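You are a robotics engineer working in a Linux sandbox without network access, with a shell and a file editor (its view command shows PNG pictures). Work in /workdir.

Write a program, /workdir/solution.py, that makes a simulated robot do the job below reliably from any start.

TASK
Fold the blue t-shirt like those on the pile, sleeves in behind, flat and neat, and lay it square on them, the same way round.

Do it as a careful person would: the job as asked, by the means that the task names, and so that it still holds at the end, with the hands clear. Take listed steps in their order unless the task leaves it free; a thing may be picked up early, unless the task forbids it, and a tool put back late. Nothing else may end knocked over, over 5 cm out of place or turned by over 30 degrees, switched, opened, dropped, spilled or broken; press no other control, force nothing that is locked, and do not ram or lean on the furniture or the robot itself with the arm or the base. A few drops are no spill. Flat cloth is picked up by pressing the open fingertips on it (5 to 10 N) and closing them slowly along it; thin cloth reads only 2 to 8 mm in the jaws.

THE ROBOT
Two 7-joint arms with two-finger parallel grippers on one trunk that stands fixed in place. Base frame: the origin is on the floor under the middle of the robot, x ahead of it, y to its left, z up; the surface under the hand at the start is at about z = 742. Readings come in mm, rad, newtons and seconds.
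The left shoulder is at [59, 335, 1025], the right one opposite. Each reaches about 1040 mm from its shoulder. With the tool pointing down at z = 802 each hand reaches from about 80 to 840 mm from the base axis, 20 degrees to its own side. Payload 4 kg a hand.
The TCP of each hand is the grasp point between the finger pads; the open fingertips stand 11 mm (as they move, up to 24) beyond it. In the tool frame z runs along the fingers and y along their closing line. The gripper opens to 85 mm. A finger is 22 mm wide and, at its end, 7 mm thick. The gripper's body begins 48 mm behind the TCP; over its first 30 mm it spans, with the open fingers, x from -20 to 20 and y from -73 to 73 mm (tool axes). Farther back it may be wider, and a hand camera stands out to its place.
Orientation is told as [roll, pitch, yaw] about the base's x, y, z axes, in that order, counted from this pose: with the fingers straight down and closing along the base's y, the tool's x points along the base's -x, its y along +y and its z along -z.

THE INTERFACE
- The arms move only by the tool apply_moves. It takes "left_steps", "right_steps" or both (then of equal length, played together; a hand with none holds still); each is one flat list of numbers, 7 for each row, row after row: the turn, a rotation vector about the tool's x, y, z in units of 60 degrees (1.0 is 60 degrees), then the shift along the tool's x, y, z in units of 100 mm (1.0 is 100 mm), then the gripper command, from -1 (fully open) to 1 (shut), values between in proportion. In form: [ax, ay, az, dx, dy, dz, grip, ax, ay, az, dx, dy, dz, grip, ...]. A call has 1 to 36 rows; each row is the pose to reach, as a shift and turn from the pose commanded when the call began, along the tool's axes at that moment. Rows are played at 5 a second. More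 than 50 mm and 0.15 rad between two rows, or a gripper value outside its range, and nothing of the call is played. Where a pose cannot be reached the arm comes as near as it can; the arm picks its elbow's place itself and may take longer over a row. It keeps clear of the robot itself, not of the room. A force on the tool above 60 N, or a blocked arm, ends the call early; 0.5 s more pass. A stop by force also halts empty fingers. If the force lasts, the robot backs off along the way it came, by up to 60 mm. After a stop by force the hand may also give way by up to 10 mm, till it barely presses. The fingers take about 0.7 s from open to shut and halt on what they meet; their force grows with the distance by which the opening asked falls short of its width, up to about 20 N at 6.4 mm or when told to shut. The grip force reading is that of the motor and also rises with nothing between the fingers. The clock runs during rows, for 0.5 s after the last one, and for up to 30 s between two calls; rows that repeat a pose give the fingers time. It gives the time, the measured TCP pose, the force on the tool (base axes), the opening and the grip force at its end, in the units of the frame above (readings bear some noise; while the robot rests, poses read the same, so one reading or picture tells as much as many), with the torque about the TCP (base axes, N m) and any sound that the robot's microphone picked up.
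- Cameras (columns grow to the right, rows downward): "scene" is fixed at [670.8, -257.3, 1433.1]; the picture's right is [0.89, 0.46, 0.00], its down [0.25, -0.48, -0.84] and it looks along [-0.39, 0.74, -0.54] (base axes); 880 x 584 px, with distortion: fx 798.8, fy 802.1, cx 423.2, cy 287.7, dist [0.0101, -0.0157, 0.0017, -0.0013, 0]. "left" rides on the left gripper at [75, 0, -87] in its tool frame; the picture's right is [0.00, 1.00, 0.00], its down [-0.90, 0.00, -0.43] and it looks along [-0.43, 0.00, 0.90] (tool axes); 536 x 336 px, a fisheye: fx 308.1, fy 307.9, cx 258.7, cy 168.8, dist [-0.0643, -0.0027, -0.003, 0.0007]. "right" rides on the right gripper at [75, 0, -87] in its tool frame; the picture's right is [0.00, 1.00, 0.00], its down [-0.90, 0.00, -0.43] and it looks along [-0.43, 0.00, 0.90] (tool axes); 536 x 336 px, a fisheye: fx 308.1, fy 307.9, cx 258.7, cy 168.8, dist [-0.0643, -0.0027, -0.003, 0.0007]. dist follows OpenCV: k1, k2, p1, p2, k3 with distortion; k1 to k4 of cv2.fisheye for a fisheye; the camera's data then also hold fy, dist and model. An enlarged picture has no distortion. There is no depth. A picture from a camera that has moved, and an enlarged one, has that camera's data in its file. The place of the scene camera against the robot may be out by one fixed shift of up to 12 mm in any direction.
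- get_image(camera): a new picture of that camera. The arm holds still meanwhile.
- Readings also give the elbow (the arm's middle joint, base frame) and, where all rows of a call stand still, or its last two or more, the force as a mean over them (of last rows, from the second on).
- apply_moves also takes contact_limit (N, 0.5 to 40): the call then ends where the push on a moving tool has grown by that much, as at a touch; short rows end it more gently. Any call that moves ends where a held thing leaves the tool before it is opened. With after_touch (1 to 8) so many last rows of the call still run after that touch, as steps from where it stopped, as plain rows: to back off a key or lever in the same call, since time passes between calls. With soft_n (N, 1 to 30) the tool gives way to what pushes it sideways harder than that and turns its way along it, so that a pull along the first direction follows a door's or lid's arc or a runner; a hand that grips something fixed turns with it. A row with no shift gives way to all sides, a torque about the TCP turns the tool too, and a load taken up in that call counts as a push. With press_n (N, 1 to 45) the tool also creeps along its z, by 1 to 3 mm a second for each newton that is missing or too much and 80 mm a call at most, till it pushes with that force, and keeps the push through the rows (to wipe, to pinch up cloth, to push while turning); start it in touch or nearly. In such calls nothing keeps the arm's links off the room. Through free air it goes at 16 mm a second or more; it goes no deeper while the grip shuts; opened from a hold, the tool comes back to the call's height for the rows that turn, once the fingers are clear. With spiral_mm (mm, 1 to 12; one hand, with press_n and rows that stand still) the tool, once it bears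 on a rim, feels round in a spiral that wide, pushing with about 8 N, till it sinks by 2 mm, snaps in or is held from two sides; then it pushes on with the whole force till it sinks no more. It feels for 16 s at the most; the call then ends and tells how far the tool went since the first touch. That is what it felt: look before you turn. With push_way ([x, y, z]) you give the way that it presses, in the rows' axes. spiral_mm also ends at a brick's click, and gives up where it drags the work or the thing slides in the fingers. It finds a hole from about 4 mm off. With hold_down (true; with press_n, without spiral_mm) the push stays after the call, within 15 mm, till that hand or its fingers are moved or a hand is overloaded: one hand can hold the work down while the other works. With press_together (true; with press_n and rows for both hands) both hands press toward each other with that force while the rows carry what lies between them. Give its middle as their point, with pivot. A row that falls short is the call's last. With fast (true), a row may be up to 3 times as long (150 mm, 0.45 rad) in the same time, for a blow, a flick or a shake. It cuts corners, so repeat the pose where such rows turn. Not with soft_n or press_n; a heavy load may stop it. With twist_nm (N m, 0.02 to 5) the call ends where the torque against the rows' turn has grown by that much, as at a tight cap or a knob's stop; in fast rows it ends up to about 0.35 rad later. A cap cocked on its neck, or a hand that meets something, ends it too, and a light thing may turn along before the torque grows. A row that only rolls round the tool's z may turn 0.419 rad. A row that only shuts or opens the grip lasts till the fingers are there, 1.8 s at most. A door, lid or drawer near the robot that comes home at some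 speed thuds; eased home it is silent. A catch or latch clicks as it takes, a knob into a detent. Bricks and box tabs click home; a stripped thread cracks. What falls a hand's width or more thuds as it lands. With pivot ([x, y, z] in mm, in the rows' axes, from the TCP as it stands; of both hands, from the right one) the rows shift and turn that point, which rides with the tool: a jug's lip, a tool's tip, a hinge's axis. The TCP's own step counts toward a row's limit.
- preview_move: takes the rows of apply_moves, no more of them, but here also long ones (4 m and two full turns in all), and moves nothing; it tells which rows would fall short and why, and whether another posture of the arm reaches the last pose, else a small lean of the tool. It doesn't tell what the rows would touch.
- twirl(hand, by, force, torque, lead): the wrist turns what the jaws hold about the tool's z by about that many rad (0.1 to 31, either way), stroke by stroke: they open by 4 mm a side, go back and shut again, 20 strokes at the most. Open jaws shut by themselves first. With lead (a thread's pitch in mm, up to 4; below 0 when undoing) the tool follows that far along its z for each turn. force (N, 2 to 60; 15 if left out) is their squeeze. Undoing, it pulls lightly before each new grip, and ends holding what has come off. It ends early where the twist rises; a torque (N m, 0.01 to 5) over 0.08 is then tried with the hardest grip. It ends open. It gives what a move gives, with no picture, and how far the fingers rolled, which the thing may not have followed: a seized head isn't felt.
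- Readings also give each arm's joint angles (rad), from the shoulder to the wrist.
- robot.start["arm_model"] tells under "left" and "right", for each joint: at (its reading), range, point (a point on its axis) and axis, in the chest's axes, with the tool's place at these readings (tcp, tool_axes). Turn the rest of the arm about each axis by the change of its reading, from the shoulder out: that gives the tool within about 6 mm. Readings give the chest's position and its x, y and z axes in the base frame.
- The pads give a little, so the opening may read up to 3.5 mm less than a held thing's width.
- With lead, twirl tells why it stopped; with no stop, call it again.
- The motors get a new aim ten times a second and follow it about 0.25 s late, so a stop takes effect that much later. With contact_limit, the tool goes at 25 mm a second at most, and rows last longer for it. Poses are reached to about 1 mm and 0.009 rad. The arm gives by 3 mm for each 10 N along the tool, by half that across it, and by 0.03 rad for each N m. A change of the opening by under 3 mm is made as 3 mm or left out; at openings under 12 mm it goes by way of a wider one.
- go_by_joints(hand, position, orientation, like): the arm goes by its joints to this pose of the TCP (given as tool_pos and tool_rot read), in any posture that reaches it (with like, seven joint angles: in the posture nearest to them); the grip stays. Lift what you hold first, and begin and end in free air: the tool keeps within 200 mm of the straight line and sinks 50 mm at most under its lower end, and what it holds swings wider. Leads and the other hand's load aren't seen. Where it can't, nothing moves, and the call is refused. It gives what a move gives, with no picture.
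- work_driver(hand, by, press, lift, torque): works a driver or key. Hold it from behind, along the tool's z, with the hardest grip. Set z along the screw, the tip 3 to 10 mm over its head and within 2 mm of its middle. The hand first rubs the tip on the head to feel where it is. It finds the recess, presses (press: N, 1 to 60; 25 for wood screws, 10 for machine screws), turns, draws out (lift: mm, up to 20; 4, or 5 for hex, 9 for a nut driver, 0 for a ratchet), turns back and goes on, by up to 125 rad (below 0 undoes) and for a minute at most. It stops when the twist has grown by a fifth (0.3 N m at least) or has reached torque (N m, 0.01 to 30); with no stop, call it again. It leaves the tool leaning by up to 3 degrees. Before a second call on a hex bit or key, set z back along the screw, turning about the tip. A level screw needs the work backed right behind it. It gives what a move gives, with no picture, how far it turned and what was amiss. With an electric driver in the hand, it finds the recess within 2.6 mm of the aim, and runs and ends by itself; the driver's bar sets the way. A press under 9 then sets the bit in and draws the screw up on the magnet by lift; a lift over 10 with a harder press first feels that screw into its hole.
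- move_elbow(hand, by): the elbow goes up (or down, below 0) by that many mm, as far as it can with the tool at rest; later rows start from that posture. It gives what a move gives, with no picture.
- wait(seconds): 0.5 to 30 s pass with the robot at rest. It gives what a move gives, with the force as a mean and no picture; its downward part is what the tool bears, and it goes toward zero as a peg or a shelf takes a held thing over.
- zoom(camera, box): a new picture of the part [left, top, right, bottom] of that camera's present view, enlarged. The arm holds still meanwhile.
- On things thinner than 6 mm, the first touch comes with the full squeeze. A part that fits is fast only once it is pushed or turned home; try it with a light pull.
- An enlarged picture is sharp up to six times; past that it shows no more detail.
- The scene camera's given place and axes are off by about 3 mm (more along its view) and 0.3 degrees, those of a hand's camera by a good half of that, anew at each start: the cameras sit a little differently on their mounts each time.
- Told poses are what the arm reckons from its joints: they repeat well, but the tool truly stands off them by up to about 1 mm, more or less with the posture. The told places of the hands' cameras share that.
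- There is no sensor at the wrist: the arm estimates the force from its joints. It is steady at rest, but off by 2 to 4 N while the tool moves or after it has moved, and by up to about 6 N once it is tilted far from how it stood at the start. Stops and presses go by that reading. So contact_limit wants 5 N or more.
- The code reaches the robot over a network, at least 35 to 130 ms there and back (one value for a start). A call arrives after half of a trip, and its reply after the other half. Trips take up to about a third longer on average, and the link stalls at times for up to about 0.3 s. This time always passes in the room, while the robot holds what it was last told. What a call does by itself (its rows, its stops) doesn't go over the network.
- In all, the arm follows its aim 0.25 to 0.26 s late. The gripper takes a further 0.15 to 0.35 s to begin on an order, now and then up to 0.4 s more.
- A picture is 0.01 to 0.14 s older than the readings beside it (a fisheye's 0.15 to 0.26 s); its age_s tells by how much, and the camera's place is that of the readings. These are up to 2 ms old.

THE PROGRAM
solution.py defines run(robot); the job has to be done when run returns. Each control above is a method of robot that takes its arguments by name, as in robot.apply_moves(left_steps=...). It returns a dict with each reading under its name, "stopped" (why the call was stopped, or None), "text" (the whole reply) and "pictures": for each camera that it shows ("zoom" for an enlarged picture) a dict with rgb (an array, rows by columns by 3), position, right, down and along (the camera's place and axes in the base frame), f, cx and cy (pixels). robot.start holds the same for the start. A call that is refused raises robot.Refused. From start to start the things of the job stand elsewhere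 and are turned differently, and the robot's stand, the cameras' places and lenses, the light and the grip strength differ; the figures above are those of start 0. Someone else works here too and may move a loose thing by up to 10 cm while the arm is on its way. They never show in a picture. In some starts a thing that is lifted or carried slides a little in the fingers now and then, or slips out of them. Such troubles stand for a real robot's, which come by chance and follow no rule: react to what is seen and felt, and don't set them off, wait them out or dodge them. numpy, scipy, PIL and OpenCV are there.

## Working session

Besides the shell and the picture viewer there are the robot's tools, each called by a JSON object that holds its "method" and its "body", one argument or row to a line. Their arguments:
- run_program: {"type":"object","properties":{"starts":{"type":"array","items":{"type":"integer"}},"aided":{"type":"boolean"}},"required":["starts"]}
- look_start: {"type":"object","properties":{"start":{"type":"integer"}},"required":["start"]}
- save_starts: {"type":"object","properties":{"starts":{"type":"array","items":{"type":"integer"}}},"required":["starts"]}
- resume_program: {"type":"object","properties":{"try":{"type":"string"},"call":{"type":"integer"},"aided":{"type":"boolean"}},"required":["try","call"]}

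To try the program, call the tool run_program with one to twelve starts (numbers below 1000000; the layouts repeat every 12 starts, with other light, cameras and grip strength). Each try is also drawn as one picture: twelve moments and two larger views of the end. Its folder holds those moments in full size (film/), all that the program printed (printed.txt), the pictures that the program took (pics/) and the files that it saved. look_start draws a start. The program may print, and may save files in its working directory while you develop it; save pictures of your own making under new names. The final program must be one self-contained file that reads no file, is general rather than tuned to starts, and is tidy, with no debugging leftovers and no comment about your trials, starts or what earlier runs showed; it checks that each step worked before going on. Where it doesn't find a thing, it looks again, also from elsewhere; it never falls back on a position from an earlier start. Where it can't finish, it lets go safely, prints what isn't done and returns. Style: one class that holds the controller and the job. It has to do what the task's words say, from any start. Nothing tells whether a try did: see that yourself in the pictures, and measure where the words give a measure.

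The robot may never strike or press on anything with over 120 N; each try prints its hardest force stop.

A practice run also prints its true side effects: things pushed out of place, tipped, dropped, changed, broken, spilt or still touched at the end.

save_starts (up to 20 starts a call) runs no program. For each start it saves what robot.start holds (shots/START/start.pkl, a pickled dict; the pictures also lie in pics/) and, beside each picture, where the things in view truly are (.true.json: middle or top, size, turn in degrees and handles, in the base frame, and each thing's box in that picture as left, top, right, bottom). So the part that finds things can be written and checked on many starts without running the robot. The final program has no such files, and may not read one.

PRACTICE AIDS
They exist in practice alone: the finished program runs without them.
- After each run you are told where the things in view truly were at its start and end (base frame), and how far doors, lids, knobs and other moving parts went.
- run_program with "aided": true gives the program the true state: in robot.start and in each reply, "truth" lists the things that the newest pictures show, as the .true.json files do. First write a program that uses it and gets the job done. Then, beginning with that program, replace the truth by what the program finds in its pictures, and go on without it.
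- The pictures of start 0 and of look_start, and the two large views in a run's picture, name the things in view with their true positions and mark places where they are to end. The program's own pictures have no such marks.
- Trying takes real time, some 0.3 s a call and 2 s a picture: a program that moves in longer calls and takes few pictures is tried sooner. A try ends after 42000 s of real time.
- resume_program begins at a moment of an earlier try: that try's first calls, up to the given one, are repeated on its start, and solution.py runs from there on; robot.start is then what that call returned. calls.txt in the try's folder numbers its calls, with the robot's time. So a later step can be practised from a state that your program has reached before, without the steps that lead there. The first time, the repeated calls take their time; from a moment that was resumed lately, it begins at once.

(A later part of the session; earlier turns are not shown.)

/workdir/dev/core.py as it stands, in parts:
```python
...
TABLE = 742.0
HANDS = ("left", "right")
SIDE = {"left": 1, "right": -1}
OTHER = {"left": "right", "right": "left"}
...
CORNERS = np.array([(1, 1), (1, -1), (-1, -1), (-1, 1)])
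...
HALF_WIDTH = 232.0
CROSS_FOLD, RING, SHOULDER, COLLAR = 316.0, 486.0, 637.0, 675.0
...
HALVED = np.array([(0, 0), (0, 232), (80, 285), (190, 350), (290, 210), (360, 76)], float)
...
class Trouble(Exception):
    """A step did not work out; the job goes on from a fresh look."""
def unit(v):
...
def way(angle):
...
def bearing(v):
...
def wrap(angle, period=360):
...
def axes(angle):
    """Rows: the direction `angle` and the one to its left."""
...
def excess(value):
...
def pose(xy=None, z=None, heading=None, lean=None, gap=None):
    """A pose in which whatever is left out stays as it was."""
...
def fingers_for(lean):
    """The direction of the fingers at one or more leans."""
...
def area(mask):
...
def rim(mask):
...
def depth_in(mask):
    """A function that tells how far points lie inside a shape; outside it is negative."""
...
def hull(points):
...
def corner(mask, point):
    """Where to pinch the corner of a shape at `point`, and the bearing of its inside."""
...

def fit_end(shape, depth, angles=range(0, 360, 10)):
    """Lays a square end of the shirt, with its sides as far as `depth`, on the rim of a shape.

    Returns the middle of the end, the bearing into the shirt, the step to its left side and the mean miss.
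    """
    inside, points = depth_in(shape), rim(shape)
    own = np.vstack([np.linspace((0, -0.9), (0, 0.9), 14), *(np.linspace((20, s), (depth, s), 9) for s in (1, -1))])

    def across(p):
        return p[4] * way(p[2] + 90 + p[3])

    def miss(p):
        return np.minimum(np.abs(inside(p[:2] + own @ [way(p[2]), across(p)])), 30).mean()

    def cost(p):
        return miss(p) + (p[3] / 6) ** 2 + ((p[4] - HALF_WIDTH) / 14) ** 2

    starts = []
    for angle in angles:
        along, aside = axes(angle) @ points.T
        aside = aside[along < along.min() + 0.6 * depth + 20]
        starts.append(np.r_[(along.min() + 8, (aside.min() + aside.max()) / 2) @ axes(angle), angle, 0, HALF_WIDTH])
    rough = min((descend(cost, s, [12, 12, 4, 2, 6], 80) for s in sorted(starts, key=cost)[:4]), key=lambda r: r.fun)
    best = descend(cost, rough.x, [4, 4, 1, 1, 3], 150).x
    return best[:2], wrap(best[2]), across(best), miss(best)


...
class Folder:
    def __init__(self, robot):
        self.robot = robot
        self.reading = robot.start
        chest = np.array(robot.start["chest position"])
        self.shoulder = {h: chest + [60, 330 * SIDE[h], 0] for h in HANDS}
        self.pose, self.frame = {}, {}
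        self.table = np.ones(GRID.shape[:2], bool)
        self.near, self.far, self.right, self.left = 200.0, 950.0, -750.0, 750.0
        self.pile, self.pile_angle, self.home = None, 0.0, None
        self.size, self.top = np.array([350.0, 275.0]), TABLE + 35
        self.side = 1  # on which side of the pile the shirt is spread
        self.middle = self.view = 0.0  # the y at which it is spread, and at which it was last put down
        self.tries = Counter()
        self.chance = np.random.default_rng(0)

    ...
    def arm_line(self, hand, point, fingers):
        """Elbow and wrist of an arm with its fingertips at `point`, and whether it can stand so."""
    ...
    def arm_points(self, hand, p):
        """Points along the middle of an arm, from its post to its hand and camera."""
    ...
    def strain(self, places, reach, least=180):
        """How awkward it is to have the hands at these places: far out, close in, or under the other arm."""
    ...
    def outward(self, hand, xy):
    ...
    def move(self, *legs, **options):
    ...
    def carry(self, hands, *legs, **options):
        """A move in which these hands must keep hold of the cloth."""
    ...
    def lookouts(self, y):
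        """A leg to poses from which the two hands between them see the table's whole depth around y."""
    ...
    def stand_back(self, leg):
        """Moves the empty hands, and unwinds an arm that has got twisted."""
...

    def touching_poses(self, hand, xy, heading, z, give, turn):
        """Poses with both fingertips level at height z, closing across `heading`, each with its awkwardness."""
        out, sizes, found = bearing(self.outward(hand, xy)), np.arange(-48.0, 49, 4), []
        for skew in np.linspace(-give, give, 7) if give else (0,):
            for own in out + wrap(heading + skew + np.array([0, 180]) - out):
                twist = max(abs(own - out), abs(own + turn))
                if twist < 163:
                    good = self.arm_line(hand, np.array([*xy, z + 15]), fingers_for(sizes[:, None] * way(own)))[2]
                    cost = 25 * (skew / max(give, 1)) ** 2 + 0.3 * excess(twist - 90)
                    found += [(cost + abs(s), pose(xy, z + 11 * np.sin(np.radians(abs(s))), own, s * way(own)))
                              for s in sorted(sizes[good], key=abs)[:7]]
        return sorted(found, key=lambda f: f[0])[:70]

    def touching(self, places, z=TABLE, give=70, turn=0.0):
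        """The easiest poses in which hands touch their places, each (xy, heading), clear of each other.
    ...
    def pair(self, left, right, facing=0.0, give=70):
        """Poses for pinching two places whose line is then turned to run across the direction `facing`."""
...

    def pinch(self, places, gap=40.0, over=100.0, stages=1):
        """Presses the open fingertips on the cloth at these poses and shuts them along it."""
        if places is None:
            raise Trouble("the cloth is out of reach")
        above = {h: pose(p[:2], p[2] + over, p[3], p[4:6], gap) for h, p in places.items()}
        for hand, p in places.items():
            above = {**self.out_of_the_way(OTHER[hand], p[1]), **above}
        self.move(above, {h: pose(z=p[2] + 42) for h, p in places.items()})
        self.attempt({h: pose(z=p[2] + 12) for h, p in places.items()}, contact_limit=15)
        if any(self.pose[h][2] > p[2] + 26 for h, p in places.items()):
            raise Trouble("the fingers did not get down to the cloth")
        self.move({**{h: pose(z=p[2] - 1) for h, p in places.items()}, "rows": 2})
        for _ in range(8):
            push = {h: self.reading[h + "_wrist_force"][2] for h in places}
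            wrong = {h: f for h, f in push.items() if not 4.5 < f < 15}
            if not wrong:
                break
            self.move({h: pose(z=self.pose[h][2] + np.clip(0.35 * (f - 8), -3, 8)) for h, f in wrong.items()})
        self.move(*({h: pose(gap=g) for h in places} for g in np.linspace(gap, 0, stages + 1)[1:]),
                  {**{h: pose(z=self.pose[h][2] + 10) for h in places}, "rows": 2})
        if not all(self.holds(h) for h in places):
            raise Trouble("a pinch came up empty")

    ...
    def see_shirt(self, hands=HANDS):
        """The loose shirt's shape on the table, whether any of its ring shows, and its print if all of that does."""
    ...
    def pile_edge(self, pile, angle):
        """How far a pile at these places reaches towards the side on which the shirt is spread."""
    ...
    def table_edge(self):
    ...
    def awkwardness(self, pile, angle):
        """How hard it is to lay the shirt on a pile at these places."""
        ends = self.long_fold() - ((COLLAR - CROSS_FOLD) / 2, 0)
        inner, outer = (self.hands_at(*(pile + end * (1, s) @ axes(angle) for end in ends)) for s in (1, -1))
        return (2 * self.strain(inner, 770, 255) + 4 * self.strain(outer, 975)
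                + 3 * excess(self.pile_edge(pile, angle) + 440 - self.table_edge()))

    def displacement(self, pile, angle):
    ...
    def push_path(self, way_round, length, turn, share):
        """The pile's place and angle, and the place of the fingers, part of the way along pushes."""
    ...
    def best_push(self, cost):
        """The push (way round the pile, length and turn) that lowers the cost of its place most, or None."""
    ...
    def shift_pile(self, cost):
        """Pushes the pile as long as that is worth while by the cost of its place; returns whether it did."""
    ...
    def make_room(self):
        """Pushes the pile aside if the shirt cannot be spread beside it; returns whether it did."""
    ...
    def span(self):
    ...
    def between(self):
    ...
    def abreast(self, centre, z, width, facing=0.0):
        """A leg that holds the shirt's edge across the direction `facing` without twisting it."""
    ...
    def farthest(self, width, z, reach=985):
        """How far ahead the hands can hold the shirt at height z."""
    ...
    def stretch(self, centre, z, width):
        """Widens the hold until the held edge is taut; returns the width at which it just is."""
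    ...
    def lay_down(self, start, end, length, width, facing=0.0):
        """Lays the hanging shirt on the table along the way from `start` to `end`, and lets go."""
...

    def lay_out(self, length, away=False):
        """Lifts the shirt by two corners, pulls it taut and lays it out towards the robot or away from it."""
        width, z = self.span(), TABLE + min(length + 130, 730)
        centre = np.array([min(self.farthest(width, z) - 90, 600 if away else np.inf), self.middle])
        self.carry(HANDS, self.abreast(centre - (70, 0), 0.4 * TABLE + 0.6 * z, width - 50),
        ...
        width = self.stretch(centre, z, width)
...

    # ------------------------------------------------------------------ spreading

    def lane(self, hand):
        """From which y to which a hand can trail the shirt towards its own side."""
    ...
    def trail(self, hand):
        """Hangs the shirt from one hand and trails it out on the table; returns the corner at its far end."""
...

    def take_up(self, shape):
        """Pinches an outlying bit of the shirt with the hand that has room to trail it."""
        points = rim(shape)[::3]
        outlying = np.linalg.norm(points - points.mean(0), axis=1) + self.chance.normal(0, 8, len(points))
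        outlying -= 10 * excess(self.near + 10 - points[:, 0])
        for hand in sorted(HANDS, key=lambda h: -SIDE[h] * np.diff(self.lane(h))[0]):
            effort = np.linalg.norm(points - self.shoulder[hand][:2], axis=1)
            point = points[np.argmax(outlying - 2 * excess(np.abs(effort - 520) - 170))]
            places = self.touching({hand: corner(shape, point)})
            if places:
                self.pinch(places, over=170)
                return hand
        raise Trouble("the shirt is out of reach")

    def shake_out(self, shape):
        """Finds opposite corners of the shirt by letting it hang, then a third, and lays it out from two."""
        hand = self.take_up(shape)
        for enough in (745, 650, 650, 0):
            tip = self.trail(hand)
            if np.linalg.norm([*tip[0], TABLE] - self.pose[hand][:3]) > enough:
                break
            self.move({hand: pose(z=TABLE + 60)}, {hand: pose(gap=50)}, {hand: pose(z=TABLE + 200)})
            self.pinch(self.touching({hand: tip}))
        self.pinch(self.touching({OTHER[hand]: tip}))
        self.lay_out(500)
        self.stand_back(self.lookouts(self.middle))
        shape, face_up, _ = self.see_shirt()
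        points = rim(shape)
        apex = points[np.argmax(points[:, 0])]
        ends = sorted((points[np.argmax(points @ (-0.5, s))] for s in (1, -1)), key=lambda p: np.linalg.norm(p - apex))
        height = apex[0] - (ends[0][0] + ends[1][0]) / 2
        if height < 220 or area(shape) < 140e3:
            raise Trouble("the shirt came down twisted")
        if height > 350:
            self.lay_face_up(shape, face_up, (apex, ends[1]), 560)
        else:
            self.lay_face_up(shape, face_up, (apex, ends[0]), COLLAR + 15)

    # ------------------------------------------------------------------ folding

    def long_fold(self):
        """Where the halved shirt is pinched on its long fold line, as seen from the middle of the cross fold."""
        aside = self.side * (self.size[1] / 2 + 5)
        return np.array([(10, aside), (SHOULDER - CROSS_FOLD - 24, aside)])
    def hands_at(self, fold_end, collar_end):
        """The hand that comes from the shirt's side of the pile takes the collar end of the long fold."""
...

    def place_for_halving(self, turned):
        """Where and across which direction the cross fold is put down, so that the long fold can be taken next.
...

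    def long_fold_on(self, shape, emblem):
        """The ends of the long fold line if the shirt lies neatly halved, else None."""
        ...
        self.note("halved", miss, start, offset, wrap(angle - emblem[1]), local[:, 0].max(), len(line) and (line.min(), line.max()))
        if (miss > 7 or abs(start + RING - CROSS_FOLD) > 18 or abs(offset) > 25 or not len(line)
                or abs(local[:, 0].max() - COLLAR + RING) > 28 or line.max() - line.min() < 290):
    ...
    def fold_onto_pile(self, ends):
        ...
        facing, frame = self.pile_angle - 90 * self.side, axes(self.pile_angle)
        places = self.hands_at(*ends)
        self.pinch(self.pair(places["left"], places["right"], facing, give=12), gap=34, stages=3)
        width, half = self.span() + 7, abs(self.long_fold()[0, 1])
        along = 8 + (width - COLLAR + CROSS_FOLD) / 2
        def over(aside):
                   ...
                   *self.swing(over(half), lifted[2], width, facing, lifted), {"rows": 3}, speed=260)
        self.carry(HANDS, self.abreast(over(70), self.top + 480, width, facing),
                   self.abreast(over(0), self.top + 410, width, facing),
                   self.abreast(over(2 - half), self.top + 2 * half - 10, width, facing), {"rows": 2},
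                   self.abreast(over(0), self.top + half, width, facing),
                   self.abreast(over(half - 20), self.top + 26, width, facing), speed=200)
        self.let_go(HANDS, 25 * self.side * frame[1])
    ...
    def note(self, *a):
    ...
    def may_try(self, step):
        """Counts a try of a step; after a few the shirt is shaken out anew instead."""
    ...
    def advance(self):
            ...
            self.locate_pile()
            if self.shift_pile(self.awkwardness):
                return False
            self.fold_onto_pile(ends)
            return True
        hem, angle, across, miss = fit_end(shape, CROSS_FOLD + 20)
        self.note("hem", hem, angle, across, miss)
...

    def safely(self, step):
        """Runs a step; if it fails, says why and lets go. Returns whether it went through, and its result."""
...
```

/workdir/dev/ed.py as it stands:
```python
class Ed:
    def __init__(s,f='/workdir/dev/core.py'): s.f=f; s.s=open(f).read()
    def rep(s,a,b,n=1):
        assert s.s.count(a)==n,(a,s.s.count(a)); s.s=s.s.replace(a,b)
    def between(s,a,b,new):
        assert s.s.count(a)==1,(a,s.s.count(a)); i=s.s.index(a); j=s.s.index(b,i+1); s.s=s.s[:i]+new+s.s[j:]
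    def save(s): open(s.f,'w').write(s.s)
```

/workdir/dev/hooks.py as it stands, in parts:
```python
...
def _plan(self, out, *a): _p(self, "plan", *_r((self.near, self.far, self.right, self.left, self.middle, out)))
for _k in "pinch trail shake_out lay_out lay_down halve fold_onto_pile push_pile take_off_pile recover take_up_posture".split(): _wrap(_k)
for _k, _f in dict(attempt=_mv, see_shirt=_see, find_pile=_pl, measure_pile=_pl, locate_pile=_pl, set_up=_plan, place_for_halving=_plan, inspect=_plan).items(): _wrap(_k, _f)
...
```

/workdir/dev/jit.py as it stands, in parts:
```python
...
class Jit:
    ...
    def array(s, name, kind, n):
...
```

```bash
cd /workdir && cp dev/core.py dev/core_v3a.py && python3 - <<'E'
import sys; sys.path.insert(0,'dev')
from ed import Ed
e=Ed('dev/core.py')
e.between('''    def lay_out(self, length, away=False):''','''    # ------------------------------------------------------------------ spreading''','''    def lay_out(self, length):
        """Lifts the shirt by two corners, pulls it taut and lays it out towards the robot."""
        width, z = self.span(), TABLE + length + 130
        centre = np.array([self.farthest(width, z) - 90, self.middle])
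        self.carry(HANDS, self.abreast(centre - (70, 0), 0.4 * TABLE + 0.6 * z, width - 50),
                   self.abreast(centre, z, width - 25), self.abreast(centre, z, width))
        width, end = self.stretch(centre, z, width), self.near + 55
        start = min(end + length + 50, self.farthest(width, TABLE + length + 20))
        self.lay_down(np.array([start, self.middle]), np.array([end, self.middle]), length, width)

''')
e.between('''    def take_up(self, shape):''','''    # ------------------------------------------------------------------ folding''','''    def take_up(self, shape):
        """Pinches an outlying bit of the shirt with the hand that has room to trail it.

        Taken on the hand's own side, the shirt comes down with the same face up again; else with the other.
        """
        points = rim(shape)[::3]
        offsets = points - points.mean(0)
        outlying = (np.linalg.norm(offsets, axis=1) - 0.3 * offsets[:, 0] + self.chance.normal(0, 5, len(points))
                    - 10 * excess(self.near + 10 - points[:, 0]))
        for hand in sorted(HANDS, key=lambda h: -SIDE[h] * np.diff(self.lane(h))[0]):
            effort = np.linalg.norm(points - self.shoulder[hand][:2], axis=1)
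            bias = (0.5 if self.face_up else -0.5) * SIDE[hand] * offsets[:, 1]
            point = points[np.argmax(outlying + bias - 0.7 * excess(np.abs(effort - 520) - 260))]
            places = self.touching({hand: corner(shape, point)})
            if places:
                self.pinch(places, over=170)
                return hand
        raise Trouble("the shirt is out of reach")

    def shake_out(self, shape):
        """Finds opposite corners of the shirt by letting it hang, and lays it out from them."""
        hand = self.take_up(shape)
        for enough in (745, 650, 650, 0):
            tip = self.trail(hand)
            if np.linalg.norm([*tip[0], TABLE] - self.pose[hand][:3]) > enough:
                break
            self.move({hand: pose(z=TABLE + 60)}, {hand: pose(gap=50)}, {hand: pose(z=TABLE + 200)})
            self.pinch(self.touching({hand: tip}))
        self.pinch(self.touching({OTHER[hand]: tip}))
        self.lay_out(500)

    def spread(self):
        """Takes the shaken-out shirt by both sleeves and lays it flat, if that brings its print on top.

        It lies as a triangle, with the second sleeve at the apex; lifting and laying turn it over.
        """
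        self.stand_back(self.lookouts(self.middle))
        shape, ring, _ = self.see_shirt()
        points = rim(shape)
        apex = points[np.argmax(points[:, 0])]
        ends = [points[np.argmax(points @ (-0.5, s))] for s in (1, -1)]
        self.face_up = not ring
        if ring or apex[0] - np.mean(ends, axis=0)[0] < 340 or area(shape) < 140e3:
            return
        sleeves = sorted((apex, max(ends, key=lambda p: np.linalg.norm(p - apex))), key=lambda p: -p[1])
        self.pinch(self.pair(*(corner(shape, p) for p in sleeves)))
        self.lay_out(560)

''')
e.between('''    def place_for_halving(self, turned):''','''    def long_fold_on''','''    def place_for_halving(self):
        """Where and across which direction the cross fold is put down, so that the long fold can be taken next."""
        places = [(self.pile, self.pile_angle)]
        push = self.best_push(self.awkwardness)
        if push is not None:
            places.append(self.push_path(*push, 1)[:2])
        in_pile = depth_in(hull(np.vstack([p + CORNERS * self.size / 2 @ axes(a) for p, a in places])))
        folds = np.mgrid[self.near:self.far:20, self.right:self.left:20].reshape(2, -1).T
        folds = folds[self.side * folds[:, 1] > self.pile_edge(*places[-1])]
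        low, high = (self.near + 15, self.right - 30), (self.far - 40, self.left + 30)
        choices = []
        for facing in range(-70, 71, 10):
            frame = axes(facing + 180)
            outline = folds[:, None] + np.vstack([HALVED, HALVED * (1, -1)]) @ frame
            seams = {h: folds + SIDE[h] * HALF_WIDTH * way(facing + 90) for h in HANDS}
            cost = (self.strain(seams, 740) + self.strain({h: p + 400 * frame[0] for h, p in seams.items()}, 830)
                    + 2 * self.strain(self.hands_at(*(folds + p @ frame for p in self.long_fold())), 690)
                    + 6 * (excess(low - outline) + excess(outline - high)).max((1, 2))
                    + 10 * excess(in_pile(outline.reshape(-1, 2)).reshape(len(folds), -1).max(1) + 40)
                    + 0.7 * abs(facing + 30 * self.side) + 0.05 * np.abs(folds[:, 1] - self.middle))
            choices.append((cost.min(), folds[np.argmin(cost)], facing))
        self.note("halving cost", min(c[0] for c in choices))
        return min(choices, key=lambda c: c[0])[1:]

    def halve(self, shape, hem, angle, across):
        """Lifts the shirt by both side seams and lays it down on its lower half."""
        seams = hem + CROSS_FOLD * way(angle) + np.outer((-1, 1), across)
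        seams += np.outer((depth_in(shape)(seams) - 11) * (-1, 1), unit(across))
        fold, facing = self.place_for_halving()
        self.pinch(self.pair(*((p, angle + 90) for p in seams), facing, give=15), gap=36)
        width, length = self.span() + 10, COLLAR - CROSS_FOLD + 10
        start = fold - (length + 31) * way(facing)
        lifted = 0.6 * self.between()[:2] + 0.4 * start
        self.carry(HANDS, self.abreast(lifted, TABLE + length + 100, width, self.facing()), speed=300)
        self.lay_down(start, fold, length, width, facing)
        self.face_up = False

''')
e.rep('''            if self.shift_pile(self.awkwardness):
                return False
''','''            if self.shift_pile(self.awkwardness):
                return False
            self.face_up = True
''')
e.between('''        hem, angle, across, miss = fit_end(shape, CROSS_FOLD + 20)''','''    def safely''','''        hem, angle, across, miss = fit_end(shape, CROSS_FOLD + 20, range(150, 211, 10))
        self.note("hem", hem, angle, across, miss)
        if miss < 6 and area(shape) > 210e3 and self.may_try("cross fold"):
            self.halve(shape, hem, angle, across)
        elif not self.make_room():
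            self.tries.clear()
            self.shake_out(shape)
            self.spread()
        return False

''')
e.rep("def fit_end(shape, depth, angles=range(0, 360, 10)):","def fit_end(shape, depth, angles):")
e.rep('''        self.tries = Counter()
''','''        self.face_up = False  # whether the shirt is thought to be the way round that brings its print on top
        self.tries = Counter()
''')
e.save()
e=Ed('dev/hooks.py')
e.rep('"pinch trail shake_out','"pinch trail spread shake_out')
e.save()
E
time STOP="shake_out recover take_off_pile" ./loc "0 1 2 3 4 5 6 7 8 9 10 11" flat=2 limit=200; grep -h -A1 "halving cost" sim/{0,1,2,3,4,5,6,7,8,9,10,11}/log.txt | grep -v "^--" | paste - - | cut -c1-150
```

```text
RESULT 0 bad t=65 awake=17 over(near,far,right,left)=[8, -22, -247, 51] neck=[140, 132] up=0.80 top=534 pile=155/24 maxF=15 KB=7000
     TROUBLE in fold_onto_pile an arm fell short of its pose wall=11 warn: ['unreach']  
RESULT 1 bad t=113 awake=28 over(near,far,right,left)=[18, -32, -15, 12] neck=[131, -22] up=0.97 top=70 pile=7/3 maxF=16 KB=4000
     RESULT 1 bad t=98 awake=23 over(near,far,right,left)=[21, -29, -27, 15] neck=[127, -32] up=0.97 top=70 pile=397/9 maxF=16 KB=4000 wall=19 warn: []  
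RESULT 2 OK t=75 awake=24 over(near,far,right,left)=[9, -12, -21, 11] neck=[152, -13] up=0.99 top=71 pile=0/0 maxF=15 KB=7000
     RESULT 2 OK t=75 awake=24 over(near,far,right,left)=[9, -12, -21, 11] neck=[152, -13] up=0.99 top=71 pile=0/0 maxF=15 KB=7000 wall=15 warn: []  
RESULT 3 bad t=47 awake=10 over(near,far,right,left)=[162, -48, -314, 634] neck=[-252, 540] up=1.00 top=23 pile=269/24 maxF=6 KB=7000
     TROUBLE in pinch the cloth is out of reach wall=8 warn: []  
RESULT 5 bad t=79 awake=24 over(near,far,right,left)=[2, -14, -25, 11] neck=[147, -19] up=0.99 top=76 pile=278/24 maxF=15 KB=7000
     RESULT 5 bad t=79 awake=24 over(near,far,right,left)=[2, -14, -25, 11] neck=[147, -19] up=0.99 top=76 pile=278/24 maxF=15 KB=7000 wall=15 warn: ['unreach']  
RESULT 4 bad t=106 awake=27 over(near,far,right,left)=[42, 9, 37, 32] neck=[142, 40] up=0.97 top=71 pile=13/4 maxF=15 KB=7000
     RESULT 4 bad t=93 awake=23 over(near,far,right,left)=[11, -13, -26, 23] neck=[147, -29] up=0.97 top=71 pile=323/30 maxF=15 KB=7000 wall=19 warn: []  
RESULT 6 bad t=58 awake=9 over(near,far,right,left)=[-41, 139, -392, 692] neck=[-65, 602] up=1.00 top=27 pile=68/-0 maxF=9 KB=4000
     TROUBLE in pinch the cloth is out of reach wall=9 warn: []  
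RESULT 7 bad t=62 awake=10 over(near,far,right,left)=[97, 55, -325, 619] neck=[-162, 561] up=1.00 top=20 pile=227/-14 maxF=11 KB=7000
     TROUBLE in pinch the cloth is out of reach wall=9 warn: []  
RESULT 8 OK t=80 awake=24 over(near,far,right,left)=[6, -10, -20, 1] neck=[153, -15] up=1.00 top=71 pile=0/0 maxF=15 KB=7000
     RESULT 8 OK t=80 awake=24 over(near,far,right,left)=[6, -10, -20, 1] neck=[153, -15] up=1.00 top=71 pile=0/0 maxF=15 KB=7000 wall=15 warn: []  
RESULT 9 bad t=157 awake=11 over(near,far,right,left)=[-79, 273, -651, 851] neck=[103, 906] up=1.00 top=28 pile=125/1 maxF=11 KB=4000 wall=14 warn: []  
RESULT 10 bad t=49 awake=10 over(near,far,right,left)=[145, -26, -599, 925] neck=[-238, 835] up=1.00 top=18 pile=0/0 maxF=11 KB=7000 wall=7 warn: ['arms close']  
RESULT 11 bad t=64 awake=16 over(near,far,right,left)=[4, -14, -226, 48] neck=[149, 130] up=0.70 top=537 pile=279/24 maxF=13 KB=2000
     TROUBLE in fold_onto_pile an arm fell short of its pose wall=10 warn: ['unreach']  
[3 t=28.3] halving cost 61.5	[3 t=28.3] plan 222.5 975.0 -300.0 1202.5 522.5 [[602, 280], -20]
[3 t=24.0] halving cost 25.7	[3 t=24.0] plan 175.0 927.5 -1160.0 342.5 -97.5 [[595, 0], -50]
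[3 t=24.8] halving cost 7.7	[3 t=24.8] plan 177.5 927.5 -655.0 845.0 339.7 [[678, 185], -30]
[3 t=27.8] halving cost 66.2	[3 t=27.8] plan 222.5 975.0 -250.0 1255.0 461.1 [[602, 290], -20]
[3 t=25.0] halving cost 3.8	[3 t=25.0] plan 265.0 1015.0 -855.0 657.5 109.3 [[665, 185], -30]
[3 t=28.8] halving cost 44.5	[3 t=28.8] plan 230.0 982.5 -252.5 1250.0 509.3 [[630, 268], -20]
[3 t=24.4] halving cost 11.6	[3 t=24.4] plan 325.0 1057.5 -710.0 795.0 241.7 [[705, 150], -20]
[3 t=24.9] halving cost 0.4	[3 t=24.9] plan 177.5 927.5 -862.5 640.0 45.4 [[558, 38], -30]
[3 t=25.0] halving cost 2.6	[3 t=25.0] plan 177.5 927.5 -652.5 857.5 239.7 [[678, 188], -30]
[3 t=23.8] halving cost 198.7	[3 t=23.8] plan 277.5 1025.0 -1155.0 342.5 -97.5 [[698, -15], -60]
[3 t=24.4] halving cost 554.7	[3 t=24.4] plan 330.0 1057.5 -705.0 802.5 305.8 [[690, 415], -30]
[3 t=28.2] halving cost 46.2	[3 t=28.2] plan 232.5 982.5 -252.5 1252.5 519.9 [[612, 268], -20]
real	1m21.314s
user	2m30.690s
sys	0m4.030s
```

```bash
cd /workdir && for n in 0 3 6 7 9 10; do echo "== $n"; grep -v " mv " sim/$n/log.txt | cut -c1-170 | sed -n '9,24p'; grep "!!" sim/$n/out.txt | head -4; done; tail -4 sim/0/log.txt | cut -c1-300
```

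```text
== 0
[3 t=28.3] hem [785, 475] 173.9 [-23, -230] 1.6
[3 t=28.3] > halve mask [785, 475] 173.9 [-23, -230]
[3 t=28.3] halving cost 61.5
[3 t=28.3] plan 222.5 975.0 -300.0 1202.5 522.5 [[602, 280], -20]
[3 t=28.3] > pinch {'l': [493, 728, 742, 84, 0, 0], 'r': [449, 285, 743, 84, 0, 4]} gap=36
[4 t=37.7] > lay_down [227, 417] [602, 280] 369.0 455.6 -20
[7 t=46.9] see 2 area 172 ring True [[458, 334], 161.1]
[7 t=46.9] halved 1.2 -155.8 0.5 -0.8 188.1 [-153.9, 137.5]
[7 t=48.8] pile [568, -120] 30.9 [350, 273] 775.0
[7 t=48.8] > fold_onto_pile [[[545, 152], 160.3], [[298, 241], 160.3]]
[7 t=48.8] > pinch {'l': [298, 241, 744, -20, -8, 3], 'r': [545, 152, 742, -20, 0, 0]} gap=34 stages=3
[10 t=64.7] TROUBLE in fold_onto_pile an arm fell short of its pose
!! 63.2 unreach right [ 345.  -89. 1289.] 0.091 [ 1.55  0.14  1.09  0.99 -0.17  1.91 -3.05]
== 3
[3 t=27.8] hem [786, 477] 174.6 [-19, -230] 1.6
[3 t=27.8] > halve mask [786, 477] 174.6 [-19, -230]
[3 t=27.8] halving cost 66.2
[3 t=27.8] plan 222.5 975.0 -250.0 1255.0 461.1 [[602, 290], -20]
[3 t=27.8] > pinch {'l': [489, 725, 742, 85, 0, 0], 'r': [452, 285, 743, 80, 1, 4]} gap=36
[5 t=36.4] > lay_down [227, 427] [602, 290] 369.0 450.9 -20
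[7 t=45.6] see 2 area 167 ring True [[461, 343], 160.4]
[7 t=45.6] halved 1.7 -152.5 0.9 -0.2 186.2 [-152.6, 143.1]
[7 t=47.5] pile [588, -122] 3.7 [351, 273] 782.0
[7 t=47.5] > fold_onto_pile [[[546, 162], 160.2], [[295, 252], 160.2]]
[7 t=47.5] > pinch None gap=34 stages=3
[7 t=47.5] TROUBLE in pinch the cloth is out of reach
[7 t=47.5] TROUBLE in fold_onto_pile the cloth is out of reach
== 6
[3 t=24.4] > halve mask [892, 228] 177.7 [-9, -230]
[3 t=24.4] halving cost 11.6
[3 t=24.4] plan 325.0 1057.5 -710.0 795.0 241.7 [[705, 150], -20]
[3 t=24.4] > pinch {'l': [585, 464, 742, 88, 0, 0], 'r': [567, 18, 742, 88, 0, 0]} gap=36
[5 t=33.1] > lay_down [329, 287] [705, 150] 369.0 455.8 -20
[7 t=42.2] see 2 area 165 ring True [[561, 203], 160.9]
[7 t=42.2] halved 1.6 -155.2 1.0 -1.0 186.7 [-154.6, 160.2]
[7 t=44.3] pile [555, -334] 1.7 [350, 272] 779.0
[7 t=44.3] > push_pile [180, 70, 0]
[8 t=54.1] pile [485, -336] 2.1 [350, 272] 779.0
[8 t=56.2] see 3 area 165 ring True [[561, 203], 161.0]
[8 t=56.2] halved 1.6 -155.5 1.4 -1.0 187.3 [-154.7, 160.2]
[8 t=58.3] pile [486, -336] 1.6 [350, 272] 779.0
[8 t=58.3] > fold_onto_pile [[[648, 21], 159.9], [[394, 114], 159.9]]
[8 t=58.3] > pinch None gap=34 stages=3
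[8 t=58.3] TROUBLE in pinch the cloth is out of reach
== 7
[3 t=24.9] > halve mask [741, 47] 179.4 [0, -230]
[3 t=24.9] halving cost 0.4
[3 t=24.9] plan 177.5 927.5 -862.5 640.0 45.4 [[558, 38], -30]
[3 t=24.9] > pinch {'l': [425, 271, 742, 89, 0, 0], 'r': [425, -173, 742, 89, 0, 0]} gap=36
[5 t=34.5] > lay_down [211, 237] [558, 38] 369.0 453.8 -30
[7 t=44.1] see 2 area 169 ring True [[426, 114], 150.2]
[7 t=44.1] halved 1.7 -152.4 0.8 0.0 185.5 [-152.0, 157.8]
[7 t=46.6] pile [516, -573] 18.1 [350, 272] 779.0
[7 t=46.6] > push_pile [90, 230, -15]
[8 t=58.5] pile [471, -351] 3.6 [350, 272] 779.0
[8 t=60.4] see 3 area 169 ring True [[426, 114], 150.2]
[8 t=60.4] halved 1.8 -153.8 -0.1 0.1 185.4 [-152.1, 157.7]
[8 t=62.3] pile [471, -351] 3.6 [350, 272] 779.0
[8 t=62.3] > fold_onto_pile [[[478, -78], 150.2], [[245, 55], 150.2]]
[8 t=62.3] > pinch None gap=34 stages=3
[8 t=62.3] TROUBLE in pinch the cloth is out of reach
== 9
[3 t=23.8] > halve mask [840, -82] -175.8 [15, -230]
[3 t=23.8] halving cost 198.7
[3 t=23.8] plan 277.5 1025.0 -1155.0 342.5 -97.5 [[698, -15], -60]
[3 t=23.8] > pinch {'l': [510, 116, 742, 94, 0, 0], 'r': [540, -327, 742, 94, 0, 0]} gap=36
[5 t=33.7] > lay_down [497, 331] [698, -15] 369.0 453.9 -60
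[7 t=44.3] see 2 area 160 ring True [[622, 118], 120.0]
[7 t=44.3] halved 1.6 -152.4 -0.1 -0.5 185.2 [-151.3, 153.2]
[8 t=47.2] pile [551, -705] -0.0 [350, 273] 775.0
[8 t=47.2] > push_pile [90, 400, 6]
[8 t=61.0] pile [525, -307] 6.1 [350, 273] 775.0
[8 t=62.9] see 3 area 160 ring True [[622, 118], 119.9]
[8 t=62.9] halved 1.5 -150.4 0.4 -0.0 185.5 [-150.1, 154.4]
[8 t=62.9] hem [829, 98] 170.3 [-47, -221] 19.4
[8 t=62.9] > push_pile [270, 340, -6]
[9 t=76.4] pile [541, -642] 0.0 [350, 273] 775.0
[9 t=79.2] see 4 area 160 ring True [[622, 118], 120.0]
== 10
[3 t=24.4] > halve mask [893, 281] 175.7 [-18, -230]
[3 t=24.4] halving cost 554.7
[3 t=24.4] plan 330.0 1057.5 -705.0 802.5 305.8 [[690, 415], -30]
[3 t=24.4] > pinch {'l': [595, 529, 742, 86, 0, 0], 'r': [560, 84, 742, 86, 0, 0]} gap=36
[4 t=34.2] > lay_down [344, 615] [690, 415] 369.0 456.5 -30
[7 t=43.5] > take_up_posture left
[7 t=48.5] see 2 area 167 ring True [[557, 485], 151.9]
[7 t=48.5] halved 1.3 -155.8 3.6 0.0 186.0 [-156.5, 111.8]
[7 t=48.5] hem [693, 409] 151.7 [-111, -208] 11.1
!! 36.0 arms close [11.  0.  3.] [array([ 455.,  808., 1156.]), array([ 233.,  399., 1149.])]
[7 t=54.2]   mv l[298,241,743,-20,-8,3,34] F1,-0,11 w34.0 e[0,0,4] q[0.2,0.6,-0.2,2.3,0.3,0.4,-0.3] r[545,152,741,-20,0,0,34] F-1,-1,10 w34.0 e[0,0,3] q[0.8,1.2,0.1,0.7,-0.1,1.2,-1.1]  
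[8 t=58.8]   mv l[298,241,753,-20,-8,3,0] F-0,0,1 w5.2 e[0,0,0] q[0.2,0.6,-0.2,2.3,0.3,0.4,-0.3] r[545,152,751,-20,0,0,0] F-1,-1,-0 w2.6 e[0,0,0] q[0.8,1.2,0.1,0.7,-0.1,1.2,-1.1]  
[10 t=64.7]   mv l[580,52,1265,-149,21,-11,0] F-1,-1,-3 w5.2 e[0,0,0] q[0.4,0.5,-0.3,0.5,0.2,1.7,2.1] r[349,-86,1265,216,8,6,0] F1,1,-1 w2.6 e[0,0,0] q[1.5,0.1,1.1,1.0,-0.2,1.9,-3.1] ('CUT', None, ['row']) 
[10 t=64.7] TROUBLE in fold_onto_pile an arm fell short of its pose
```

```bash
cd /workdir && python3 - <<'E'
import sys; sys.path.insert(0,'dev')
from ed import Ed
e=Ed('dev/core.py')
e.between('''    def touching_poses(self''','''    def pinch(self''','''    def touching_poses(self, hand, xy, heading, z, give, later):
        """Poses with both fingertips level at height z, closing across `heading`, each with its awkwardness."""
        out, sizes, found = bearing(self.outward(hand, xy)), np.arange(-48.0, 49, 4), []
        for skew in np.linspace(-give, give, 7) if give else (0,):
            for own in out + wrap(heading + skew + np.array([0, 180]) - out):
                twist = max(abs(own - out), abs(own - later.get(hand, out)))
                if twist < 163:
                    good = self.arm_line(hand, np.array([*xy, z + 15]), fingers_for(sizes[:, None] * way(own)))[2]
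                    cost = 25 * (skew / max(give, 1)) ** 2 + 0.3 * excess(twist - 90) + 2 * excess(twist - 135)
                    found += [(cost + abs(s), pose(xy, z + 11 * np.sin(np.radians(abs(s))), own, s * way(own)))
                              for s in sorted(sizes[good], key=abs)[:7]]
        return sorted(found, key=lambda f: f[0])[:70]

    def touching(self, places, z=TABLE, give=70, later=None):
        """The easiest poses in which hands touch their places, each (xy, heading), clear of each other.

        The headings may be off by `give`; `later` holds those that leave the wrists untwisted in what follows.
        """
        choices = [self.touching_poses(h, *p, z, give, later or {}) for h, p in places.items()]
        if not all(choices):
            raise Trouble("the cloth is out of reach")
        if len(places) == 1:
            return {h: choices[0][0][1] for h in places}
        first, second = (np.array([self.arm_points(h, p) for _, p in c]) for h, c in zip(places, choices))
        gaps = cdist(np.vstack(first), np.vstack(second)).reshape(*first.shape[:2], *second.shape[:2]).min((1, 3))
        cost = np.add.outer(*([c for c, _ in choice] for choice in choices)) + excess(175 - gaps)
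        best = np.unravel_index(np.argmin(cost), cost.shape)
        if gaps[best] < 115:
            raise Trouble("the arms are in each other's way")
        return {h: c[i][1] for h, c, i in zip(places, choices, best)}

    def pair(self, places, centre, facing=0.0, give=70):
        """Poses for pinching two places that are then taken to `centre`, abreast across the direction `facing`."""
        line = places["left"][0] - places["right"][0]
        goals = {h: centre + SIDE[h] * np.linalg.norm(line) / 2 * way(facing + 90) for h in HANDS}
        turn = facing - wrap(bearing(line) - 90)
        return self.touching(places, give=give, later={h: bearing(self.outward(h, goals[h])) - turn for h in HANDS})

''')
e.rep('''        if places is None:
            raise Trouble("the cloth is out of reach")
        above''','''        above''')
e.between('''        for hand in sorted(HANDS, key=lambda h: -SIDE[h] * np.diff(self.lane(h))[0]):''','''    def shake_out''','''        hand = max(HANDS, key=lambda h: SIDE[h] * np.diff(self.lane(h))[0])
        effort = np.linalg.norm(points - self.shoulder[hand][:2], axis=1)
        if effort.min() > 800:
            return self.fetch(shape, OTHER[hand])
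        bias = (0.5 if self.face_up else -0.5) * SIDE[hand] * offsets[:, 1]
        point = points[np.argmax(outlying + bias - 0.7 * excess(np.abs(effort - 520) - 260))]
        self.pinch(self.touching({hand: corner(shape, point)}), over=170)
        return hand

''')
e.rep('''        hand = max(HANDS, key=lambda h: SIDE[h] * np.diff(self.lane(h))[0])
        effort = np.linalg.norm(points - self.shoulder[hand][:2], axis=1)
        if effort.min() > 800:
            return self.fetch(shape, OTHER[hand])
''','''        efforts = {h: np.linalg.norm(points - self.shoulder[h][:2], axis=1) for h in HANDS}
        hand = max(HANDS, key=lambda h: SIDE[h] * np.diff(self.lane(h))[0] - 9 * excess(efforts[h].min() - 760))
''')
e.rep("np.abs(effort - 520)","np.abs(efforts[hand] - 520)")
e.rep('''        self.pinch(self.pair(*(corner(shape, p) for p in sleeves)))''','''        self.pinch(self.pair({h: corner(shape, p) for h, p in zip(HANDS, sleeves)}, np.array([500, self.middle])))''')
e.rep('''        self.pinch(self.pair(*((p, angle + 90) for p in seams), facing, give=15), gap=36)''','''        self.pinch(self.pair({h: (p, angle + 90) for h, p in zip(HANDS, seams)}, fold, facing, give=15), gap=36)''')
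e.rep('''        places = self.hands_at(*ends)
        self.pinch(self.pair(places["left"], places["right"], facing, give=12), gap=34, stages=3)''','''        self.pinch(self.pair(self.hands_at(*ends), self.pile, facing, give=12), gap=34, stages=3)''')
e.rep("hem + CROSS_FOLD * way(angle) + np.outer","hem + (CROSS_FOLD - 14) * way(angle) + np.outer")
e.rep("abs(start + RING - CROSS_FOLD) > 18","abs(start + RING - CROSS_FOLD) > 24")
e.rep('''                + 3 * excess(self.pile_edge(pile, angle) + 440 - self.table_edge()))''','''                + 3 * excess(self.pile_edge(pile, angle) + 440 - self.table_edge())
                + 1.5 * excess(self.pile_edge(pile, angle) + 150))''')
e.rep("aside = self.side * (self.size[1] / 2 + 5)","aside = self.side * (self.size[1] / 2 - 12)")
e.rep("width, half = self.span() + 7, abs(self.long_fold()[0, 1])","width, half = self.span() + 7, self.size[1] / 2 + 4")
e.rep("self.top + 410,","self.top + 420,")
e.rep("self.top + 480,","self.top + 485,")
e.rep("self.abreast(over(2 - half), self.top + 2 * half - 10, width, facing)","self.abreast(over(-8 - half), self.top + 2 * half - 8, width, facing)")
e.rep("over(half - 20), self.top + 26","over(half - 28), self.top + 26")
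e.save()
E
time STOP="shake_out recover take_off_pile" ./loc "0 1 2 3 4 5 6 7 8 9 10 11" flat=2 limit=200; grep -h -A1 "halving cost" sim/{0,1,2,3,4,5,6,7,8,9,10,11}/log.txt | grep -v "^--" | paste - - | cut -c1-150
```

```text
RESULT 0 bad t=60 awake=9 over(near,far,right,left)=[-7, 205, -368, 621] neck=[-15, 637] up=1.00 top=23 pile=201/21 maxF=8 KB=7000 wall=8 warn: []  
RESULT 1 bad t=115 awake=28 over(near,far,right,left)=[19, -4, 27, 0] neck=[152, 2] up=1.00 top=70 pile=17/3 maxF=15 KB=4000
     RESULT 1 bad t=99 awake=23 over(near,far,right,left)=[19, -9, 16, -14] neck=[153, -11] up=1.00 top=72 pile=397/9 maxF=15 KB=4000 wall=19 warn: []  
RESULT 2 bad t=130 awake=26 over(near,far,right,left)=[7, 7, 18, -16] neck=[169, -14] up=1.00 top=69 pile=14/-5 maxF=15 KB=7000
     RESULT 2 bad t=96 awake=24 over(near,far,right,left)=[6, 7, 18, -16] neck=[169, -12] up=1.00 top=70 pile=59/-5 maxF=15 KB=7000 wall=18 warn: []  
RESULT 3 bad t=78 awake=23 over(near,far,right,left)=[7, 1, 25, -14] neck=[162, -4] up=1.00 top=69 pile=269/24 maxF=13 KB=7000
     RESULT 3 bad t=78 awake=23 over(near,far,right,left)=[7, 1, 25, -14] neck=[162, -4] up=1.00 top=69 pile=269/24 maxF=13 KB=7000 wall=15 warn: []  
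RESULT 4 bad t=152 awake=30 over(near,far,right,left)=[27, 6, 50, -5] neck=[152, 2] up=1.00 top=70 pile=10/10 maxF=16 KB=7000
     RESULT 4 bad t=116 awake=24 over(near,far,right,left)=[6, -9, 19, -18] neck=[155, -10] up=1.00 top=71 pile=295/22 maxF=16 KB=7000 wall=20 warn: []  
RESULT 5 bad t=78 awake=23 over(near,far,right,left)=[-4, 12, 18, -13] neck=[178, -4] up=1.00 top=69 pile=278/24 maxF=15 KB=7000
     RESULT 5 bad t=78 awake=23 over(near,far,right,left)=[-4, 12, 18, -13] neck=[178, -4] up=1.00 top=69 pile=278/24 maxF=15 KB=7000 wall=14 warn: []  
RESULT 6 bad t=105 awake=27 over(near,far,right,left)=[94, 7, 21, -14] neck=[169, -11] up=1.00 top=65 pile=12/-0 maxF=11 KB=4000
     RESULT 6 bad t=94 awake=25 over(near,far,right,left)=[75, 7, 22, -8] neck=[169, -12] up=1.00 top=65 pile=58/-0 maxF=11 KB=4000 wall=16 warn: []  
RESULT 7 bad t=111 awake=27 over(near,far,right,left)=[31, 10, 35, 8] neck=[162, -46] up=1.00 top=70 pile=10/-3 maxF=15 KB=7000
     RESULT 7 bad t=97 awake=23 over(near,far,right,left)=[7, 3, 22, -17] neck=[165, -11] up=1.00 top=70 pile=217/-14 maxF=15 KB=7000 wall=17 warn: []  
RESULT 8 bad t=63 awake=18 over(near,far,right,left)=[74, 5, -217, 56] neck=[169, 124] up=0.68 top=540 pile=0/0 maxF=13 KB=7000
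     TROUBLE in fold_onto_pile the right hand cannot reach [ 282. -295. 1267.] wall=11 warn: []  
RESULT 9 bad t=113 awake=27 over(near,far,right,left)=[19, -9, 19, -2] neck=[148, 3] up=1.00 top=73 pile=15/3 maxF=13 KB=4000
     RESULT 9 bad t=99 awake=24 over(near,far,right,left)=[19, -12, 1, -16] neck=[147, -13] up=1.00 top=74 pile=369/9 maxF=13 KB=4000 wall=19 warn: []  
RESULT 10 bad t=102 awake=26 over(near,far,right,left)=[10, -1, 25, -11] neck=[158, 4] up=1.00 top=72 pile=13/3 maxF=13 KB=7000
     RESULT 10 bad t=90 awake=24 over(near,far,right,left)=[13, -4, 20, -11] neck=[159, -4] up=1.00 top=73 pile=109/6 maxF=13 KB=7000 wall=18 warn: []  
RESULT 11 bad t=78 awake=22 over(near,far,right,left)=[2, 1, 2, -17] neck=[167, -13] up=1.00 top=79 pile=279/24 maxF=13 KB=2000
     RESULT 11 bad t=78 awake=22 over(near,far,right,left)=[2, 1, 2, -17] neck=[167, -13] up=1.00 top=79 pile=279/24 maxF=13 KB=2000 wall=14 warn: []  
[3 t=28.3] halving cost 77.2	[3 t=28.3] plan 222.5 975.0 -300.0 1202.5 522.5 [[602, 280], -20]
[3 t=24.0] halving cost 25.7	[3 t=24.0] plan 175.0 927.5 -1160.0 342.5 -97.5 [[595, 0], -50]
[3 t=24.8] halving cost 7.7	[3 t=24.8] plan 177.5 927.5 -655.0 845.0 339.7 [[678, 185], -30]
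[3 t=27.8] halving cost 92.0	[3 t=27.8] plan 222.5 975.0 -250.0 1255.0 461.1 [[622, 250], -30]
[3 t=25.0] halving cost 1.8	[3 t=25.0] plan 265.0 1015.0 -855.0 657.5 109.3 [[645, 145], -30]
[4 t=28.8] halving cost 57.5	[4 t=28.8] plan 230.0 982.5 -252.5 1250.0 509.3 [[610, 268], -20]
[3 t=24.4] halving cost 12.6	[3 t=24.4] plan 325.0 1057.5 -710.0 795.0 241.7 [[705, 130], -20]
[3 t=24.9] halving cost 0.4	[3 t=24.9] plan 177.5 927.5 -862.5 640.0 45.4 [[558, 38], -30]
[3 t=25.0] halving cost 2.6	[3 t=25.0] plan 177.5 927.5 -652.5 857.5 239.7 [[678, 188], -30]
[3 t=23.8] halving cost 124.9	[3 t=23.8] plan 277.5 1025.0 -1155.0 342.5 -97.5 [[678, 5], -50]
[3 t=24.4] halving cost 34.6	[3 t=24.4] plan 330.0 1057.5 -705.0 802.5 305.8 [[710, 135], -30]
[3 t=28.2] halving cost 60.3	[3 t=28.2] plan 232.5 982.5 -252.5 1252.5 519.9 [[612, 268], -20]
real	1m40.334s
user	3m8.720s
sys	0m3.108s
```

```bash
cd /workdir && grep -v " mv " sim/0/log.txt | cut -c1-170 | sed -n '14,34p'; grep -v " mv " sim/2/log.txt | cut -c1-170 | sed -n '14,34p'; cat dev/tv2.py; python3 dev/tv2.py 6 68 92 12
```

```text
[5 t=37.0] > lay_down [227, 417] [602, 280] 369.0 457.7 -20
[7 t=46.1] see 2 area 171 ring True [[440, 338], 160.4]
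[7 t=46.1] halved 0.9 -171.7 0.5 -0.2 184.3 [-169.0, 109.3]
[7 t=46.1] hem [602, 280] 159.5 [-80, -219] 10.7
[7 t=46.1] > push_pile [270, 50, -3]
[7 t=57.9] pile [591, -160] 27.7 [350, 273] 775.0
[8 t=59.8] see 3 area 171 ring True [[441, 338], 160.4]
[8 t=59.8] halved 1.1 -170.8 -0.3 -0.4 184.2 [-169.4, 109.4]
[8 t=59.8] hem [602, 281] 160.3 [-80, -220] 10.7
[6 t=42.9] see 2 area 170 ring True [[528, 273], 150.8]
[6 t=42.9] halved 1.4 -178.3 -3.1 -1.6 186.0 [-177.4, 157.0]
[7 t=45.0] pile [427, -249] 6.2 [350, 271] 779.0
[7 t=45.0] > push_pile [270, 60, -6]
[7 t=56.0] pile [431, -308] 0.0 [350, 271] 779.0
[7 t=58.3] see 3 area 170 ring True [[528, 273], 150.7]
[7 t=58.3] halved 1.4 -177.2 -3.2 -1.7 185.4 [-177.6, 156.8]
[8 t=60.6] pile [431, -308] 0.1 [350, 271] 779.0
[8 t=60.6] > fold_onto_pile [[[608, 81], 149.1], [[356, 232], 149.1]]
[8 t=60.6] > pinch {'r': [608, 81, 742, 149, 0, 0], 'l': [356, 232, 742, -31, 0, 0]} gap=34 stages=3
[13 t=89.7] > take_up_posture left
[15 t=95.8] inspect 799.0 [-14, -21] [9, -3] [[2, -12], 0.9]
[15 t=95.8] RESULT 2 bad t=96 awake=24 over(near,far,right,left)=[6, 7, 18, -16] neck=[169, -12] up=1.00 top=70 pile=59/-5 maxF=15 KB=7000
[15 t=95.8] plan 177.5 927.5 -655.0 845.0 339.7 None
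[15 t=95.8] > push_pile [90, 60, 0]
[16 t=107.3] pile [431, -278] 1.4 [367, 287] 791.0
[16 t=107.3] > push_pile [90, 20, 0]
[16 t=118.8] pile [431, -275] 1.2 [367, 287] 791.0
[16 t=118.8] > push_pile [90, 20, 0]
[17 t=130.3] pile [431, -273] 1.2 [367, 287] 791.0
"""tv2.py START T0 T1 N : top + front (from robot) views of a local run -> v/a.png"""
import sys,pickle,numpy as np,cv2
tr,T,uv,lo,hi=pickle.load(open(f'/workdir/sim/{sys.argv[1]}/track.pkl','rb')); t0,t1,n=map(float,sys.argv[2:5]); ts=np.array([r[0] for r in tr]); cols=[]
yc=np.mean([r[1][:,1].astype(float).mean() for r in tr if t0<=r[0]<=t1]); key=[int(np.argmin(np.linalg.norm(uv-p,axis=1))) for p in ((-230,0),(230,0),(357,536),(-357,536))]
for t in np.linspace(t0,t1,int(n)):
    t,X,H,W,pile=tr[np.argmin(abs(ts-t))]; X=X.astype(float); N=np.cross(X[T[:,1]]-X[T[:,0]],X[T[:,2]]-X[T[:,0]]); N/=np.linalg.norm(N,axis=1)[:,None]+1e-9; ims=[]
    for f,k,sg in ((lambda P:np.stack([112-(P[...,1]-yc)/5,200-P[...,0]/5],-1),2,1),(lambda P:np.stack([112-(P[...,1]-yc)/5,175-P[...,2]/5],-1),0,-1)):
        im=np.full((170 if k==2 else 180,225,3),225,np.uint8); Q=f(X)
        cv2.rectangle(im,*(tuple(f(np.array([*p,0])).astype(int).tolist()) for p in (lo,hi)),(0,0,0))
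        for i in np.argsort(sg*X[T,k].mean(1)):
            b=.45+.55*abs(N[i]@[-.5,-.4,.76]); cv2.fillConvexPoly(im,(Q[T[i]]*8).astype(np.int32),tuple(float(b*c) for c in ((200,110,50) if N[i,k]*sg>0 else (120,200,120))),8,3)
        for h,w,c in zip(H,W,((0,0,255),(0,120,0))): cv2.circle(im,tuple(f(h).astype(int).tolist()),4,c,-1 if w<9 else 1)
        for j in key: cv2.circle(im,tuple(Q[j].astype(int).tolist()),2,(255,0,255),-1)
        ims.append(im)
    cv2.putText(ims[0],f"{t:.1f}",(2,14),0,.5,(0,0,0)); cols.append(np.vstack(ims))
cols+=[cols[0]*0]*(-len(cols)%8); cv2.imwrite('/workdir/v/a.png',np.vstack([np.hstack(cols[i:i+8]) for i in range(0,len(cols),8)]))
```

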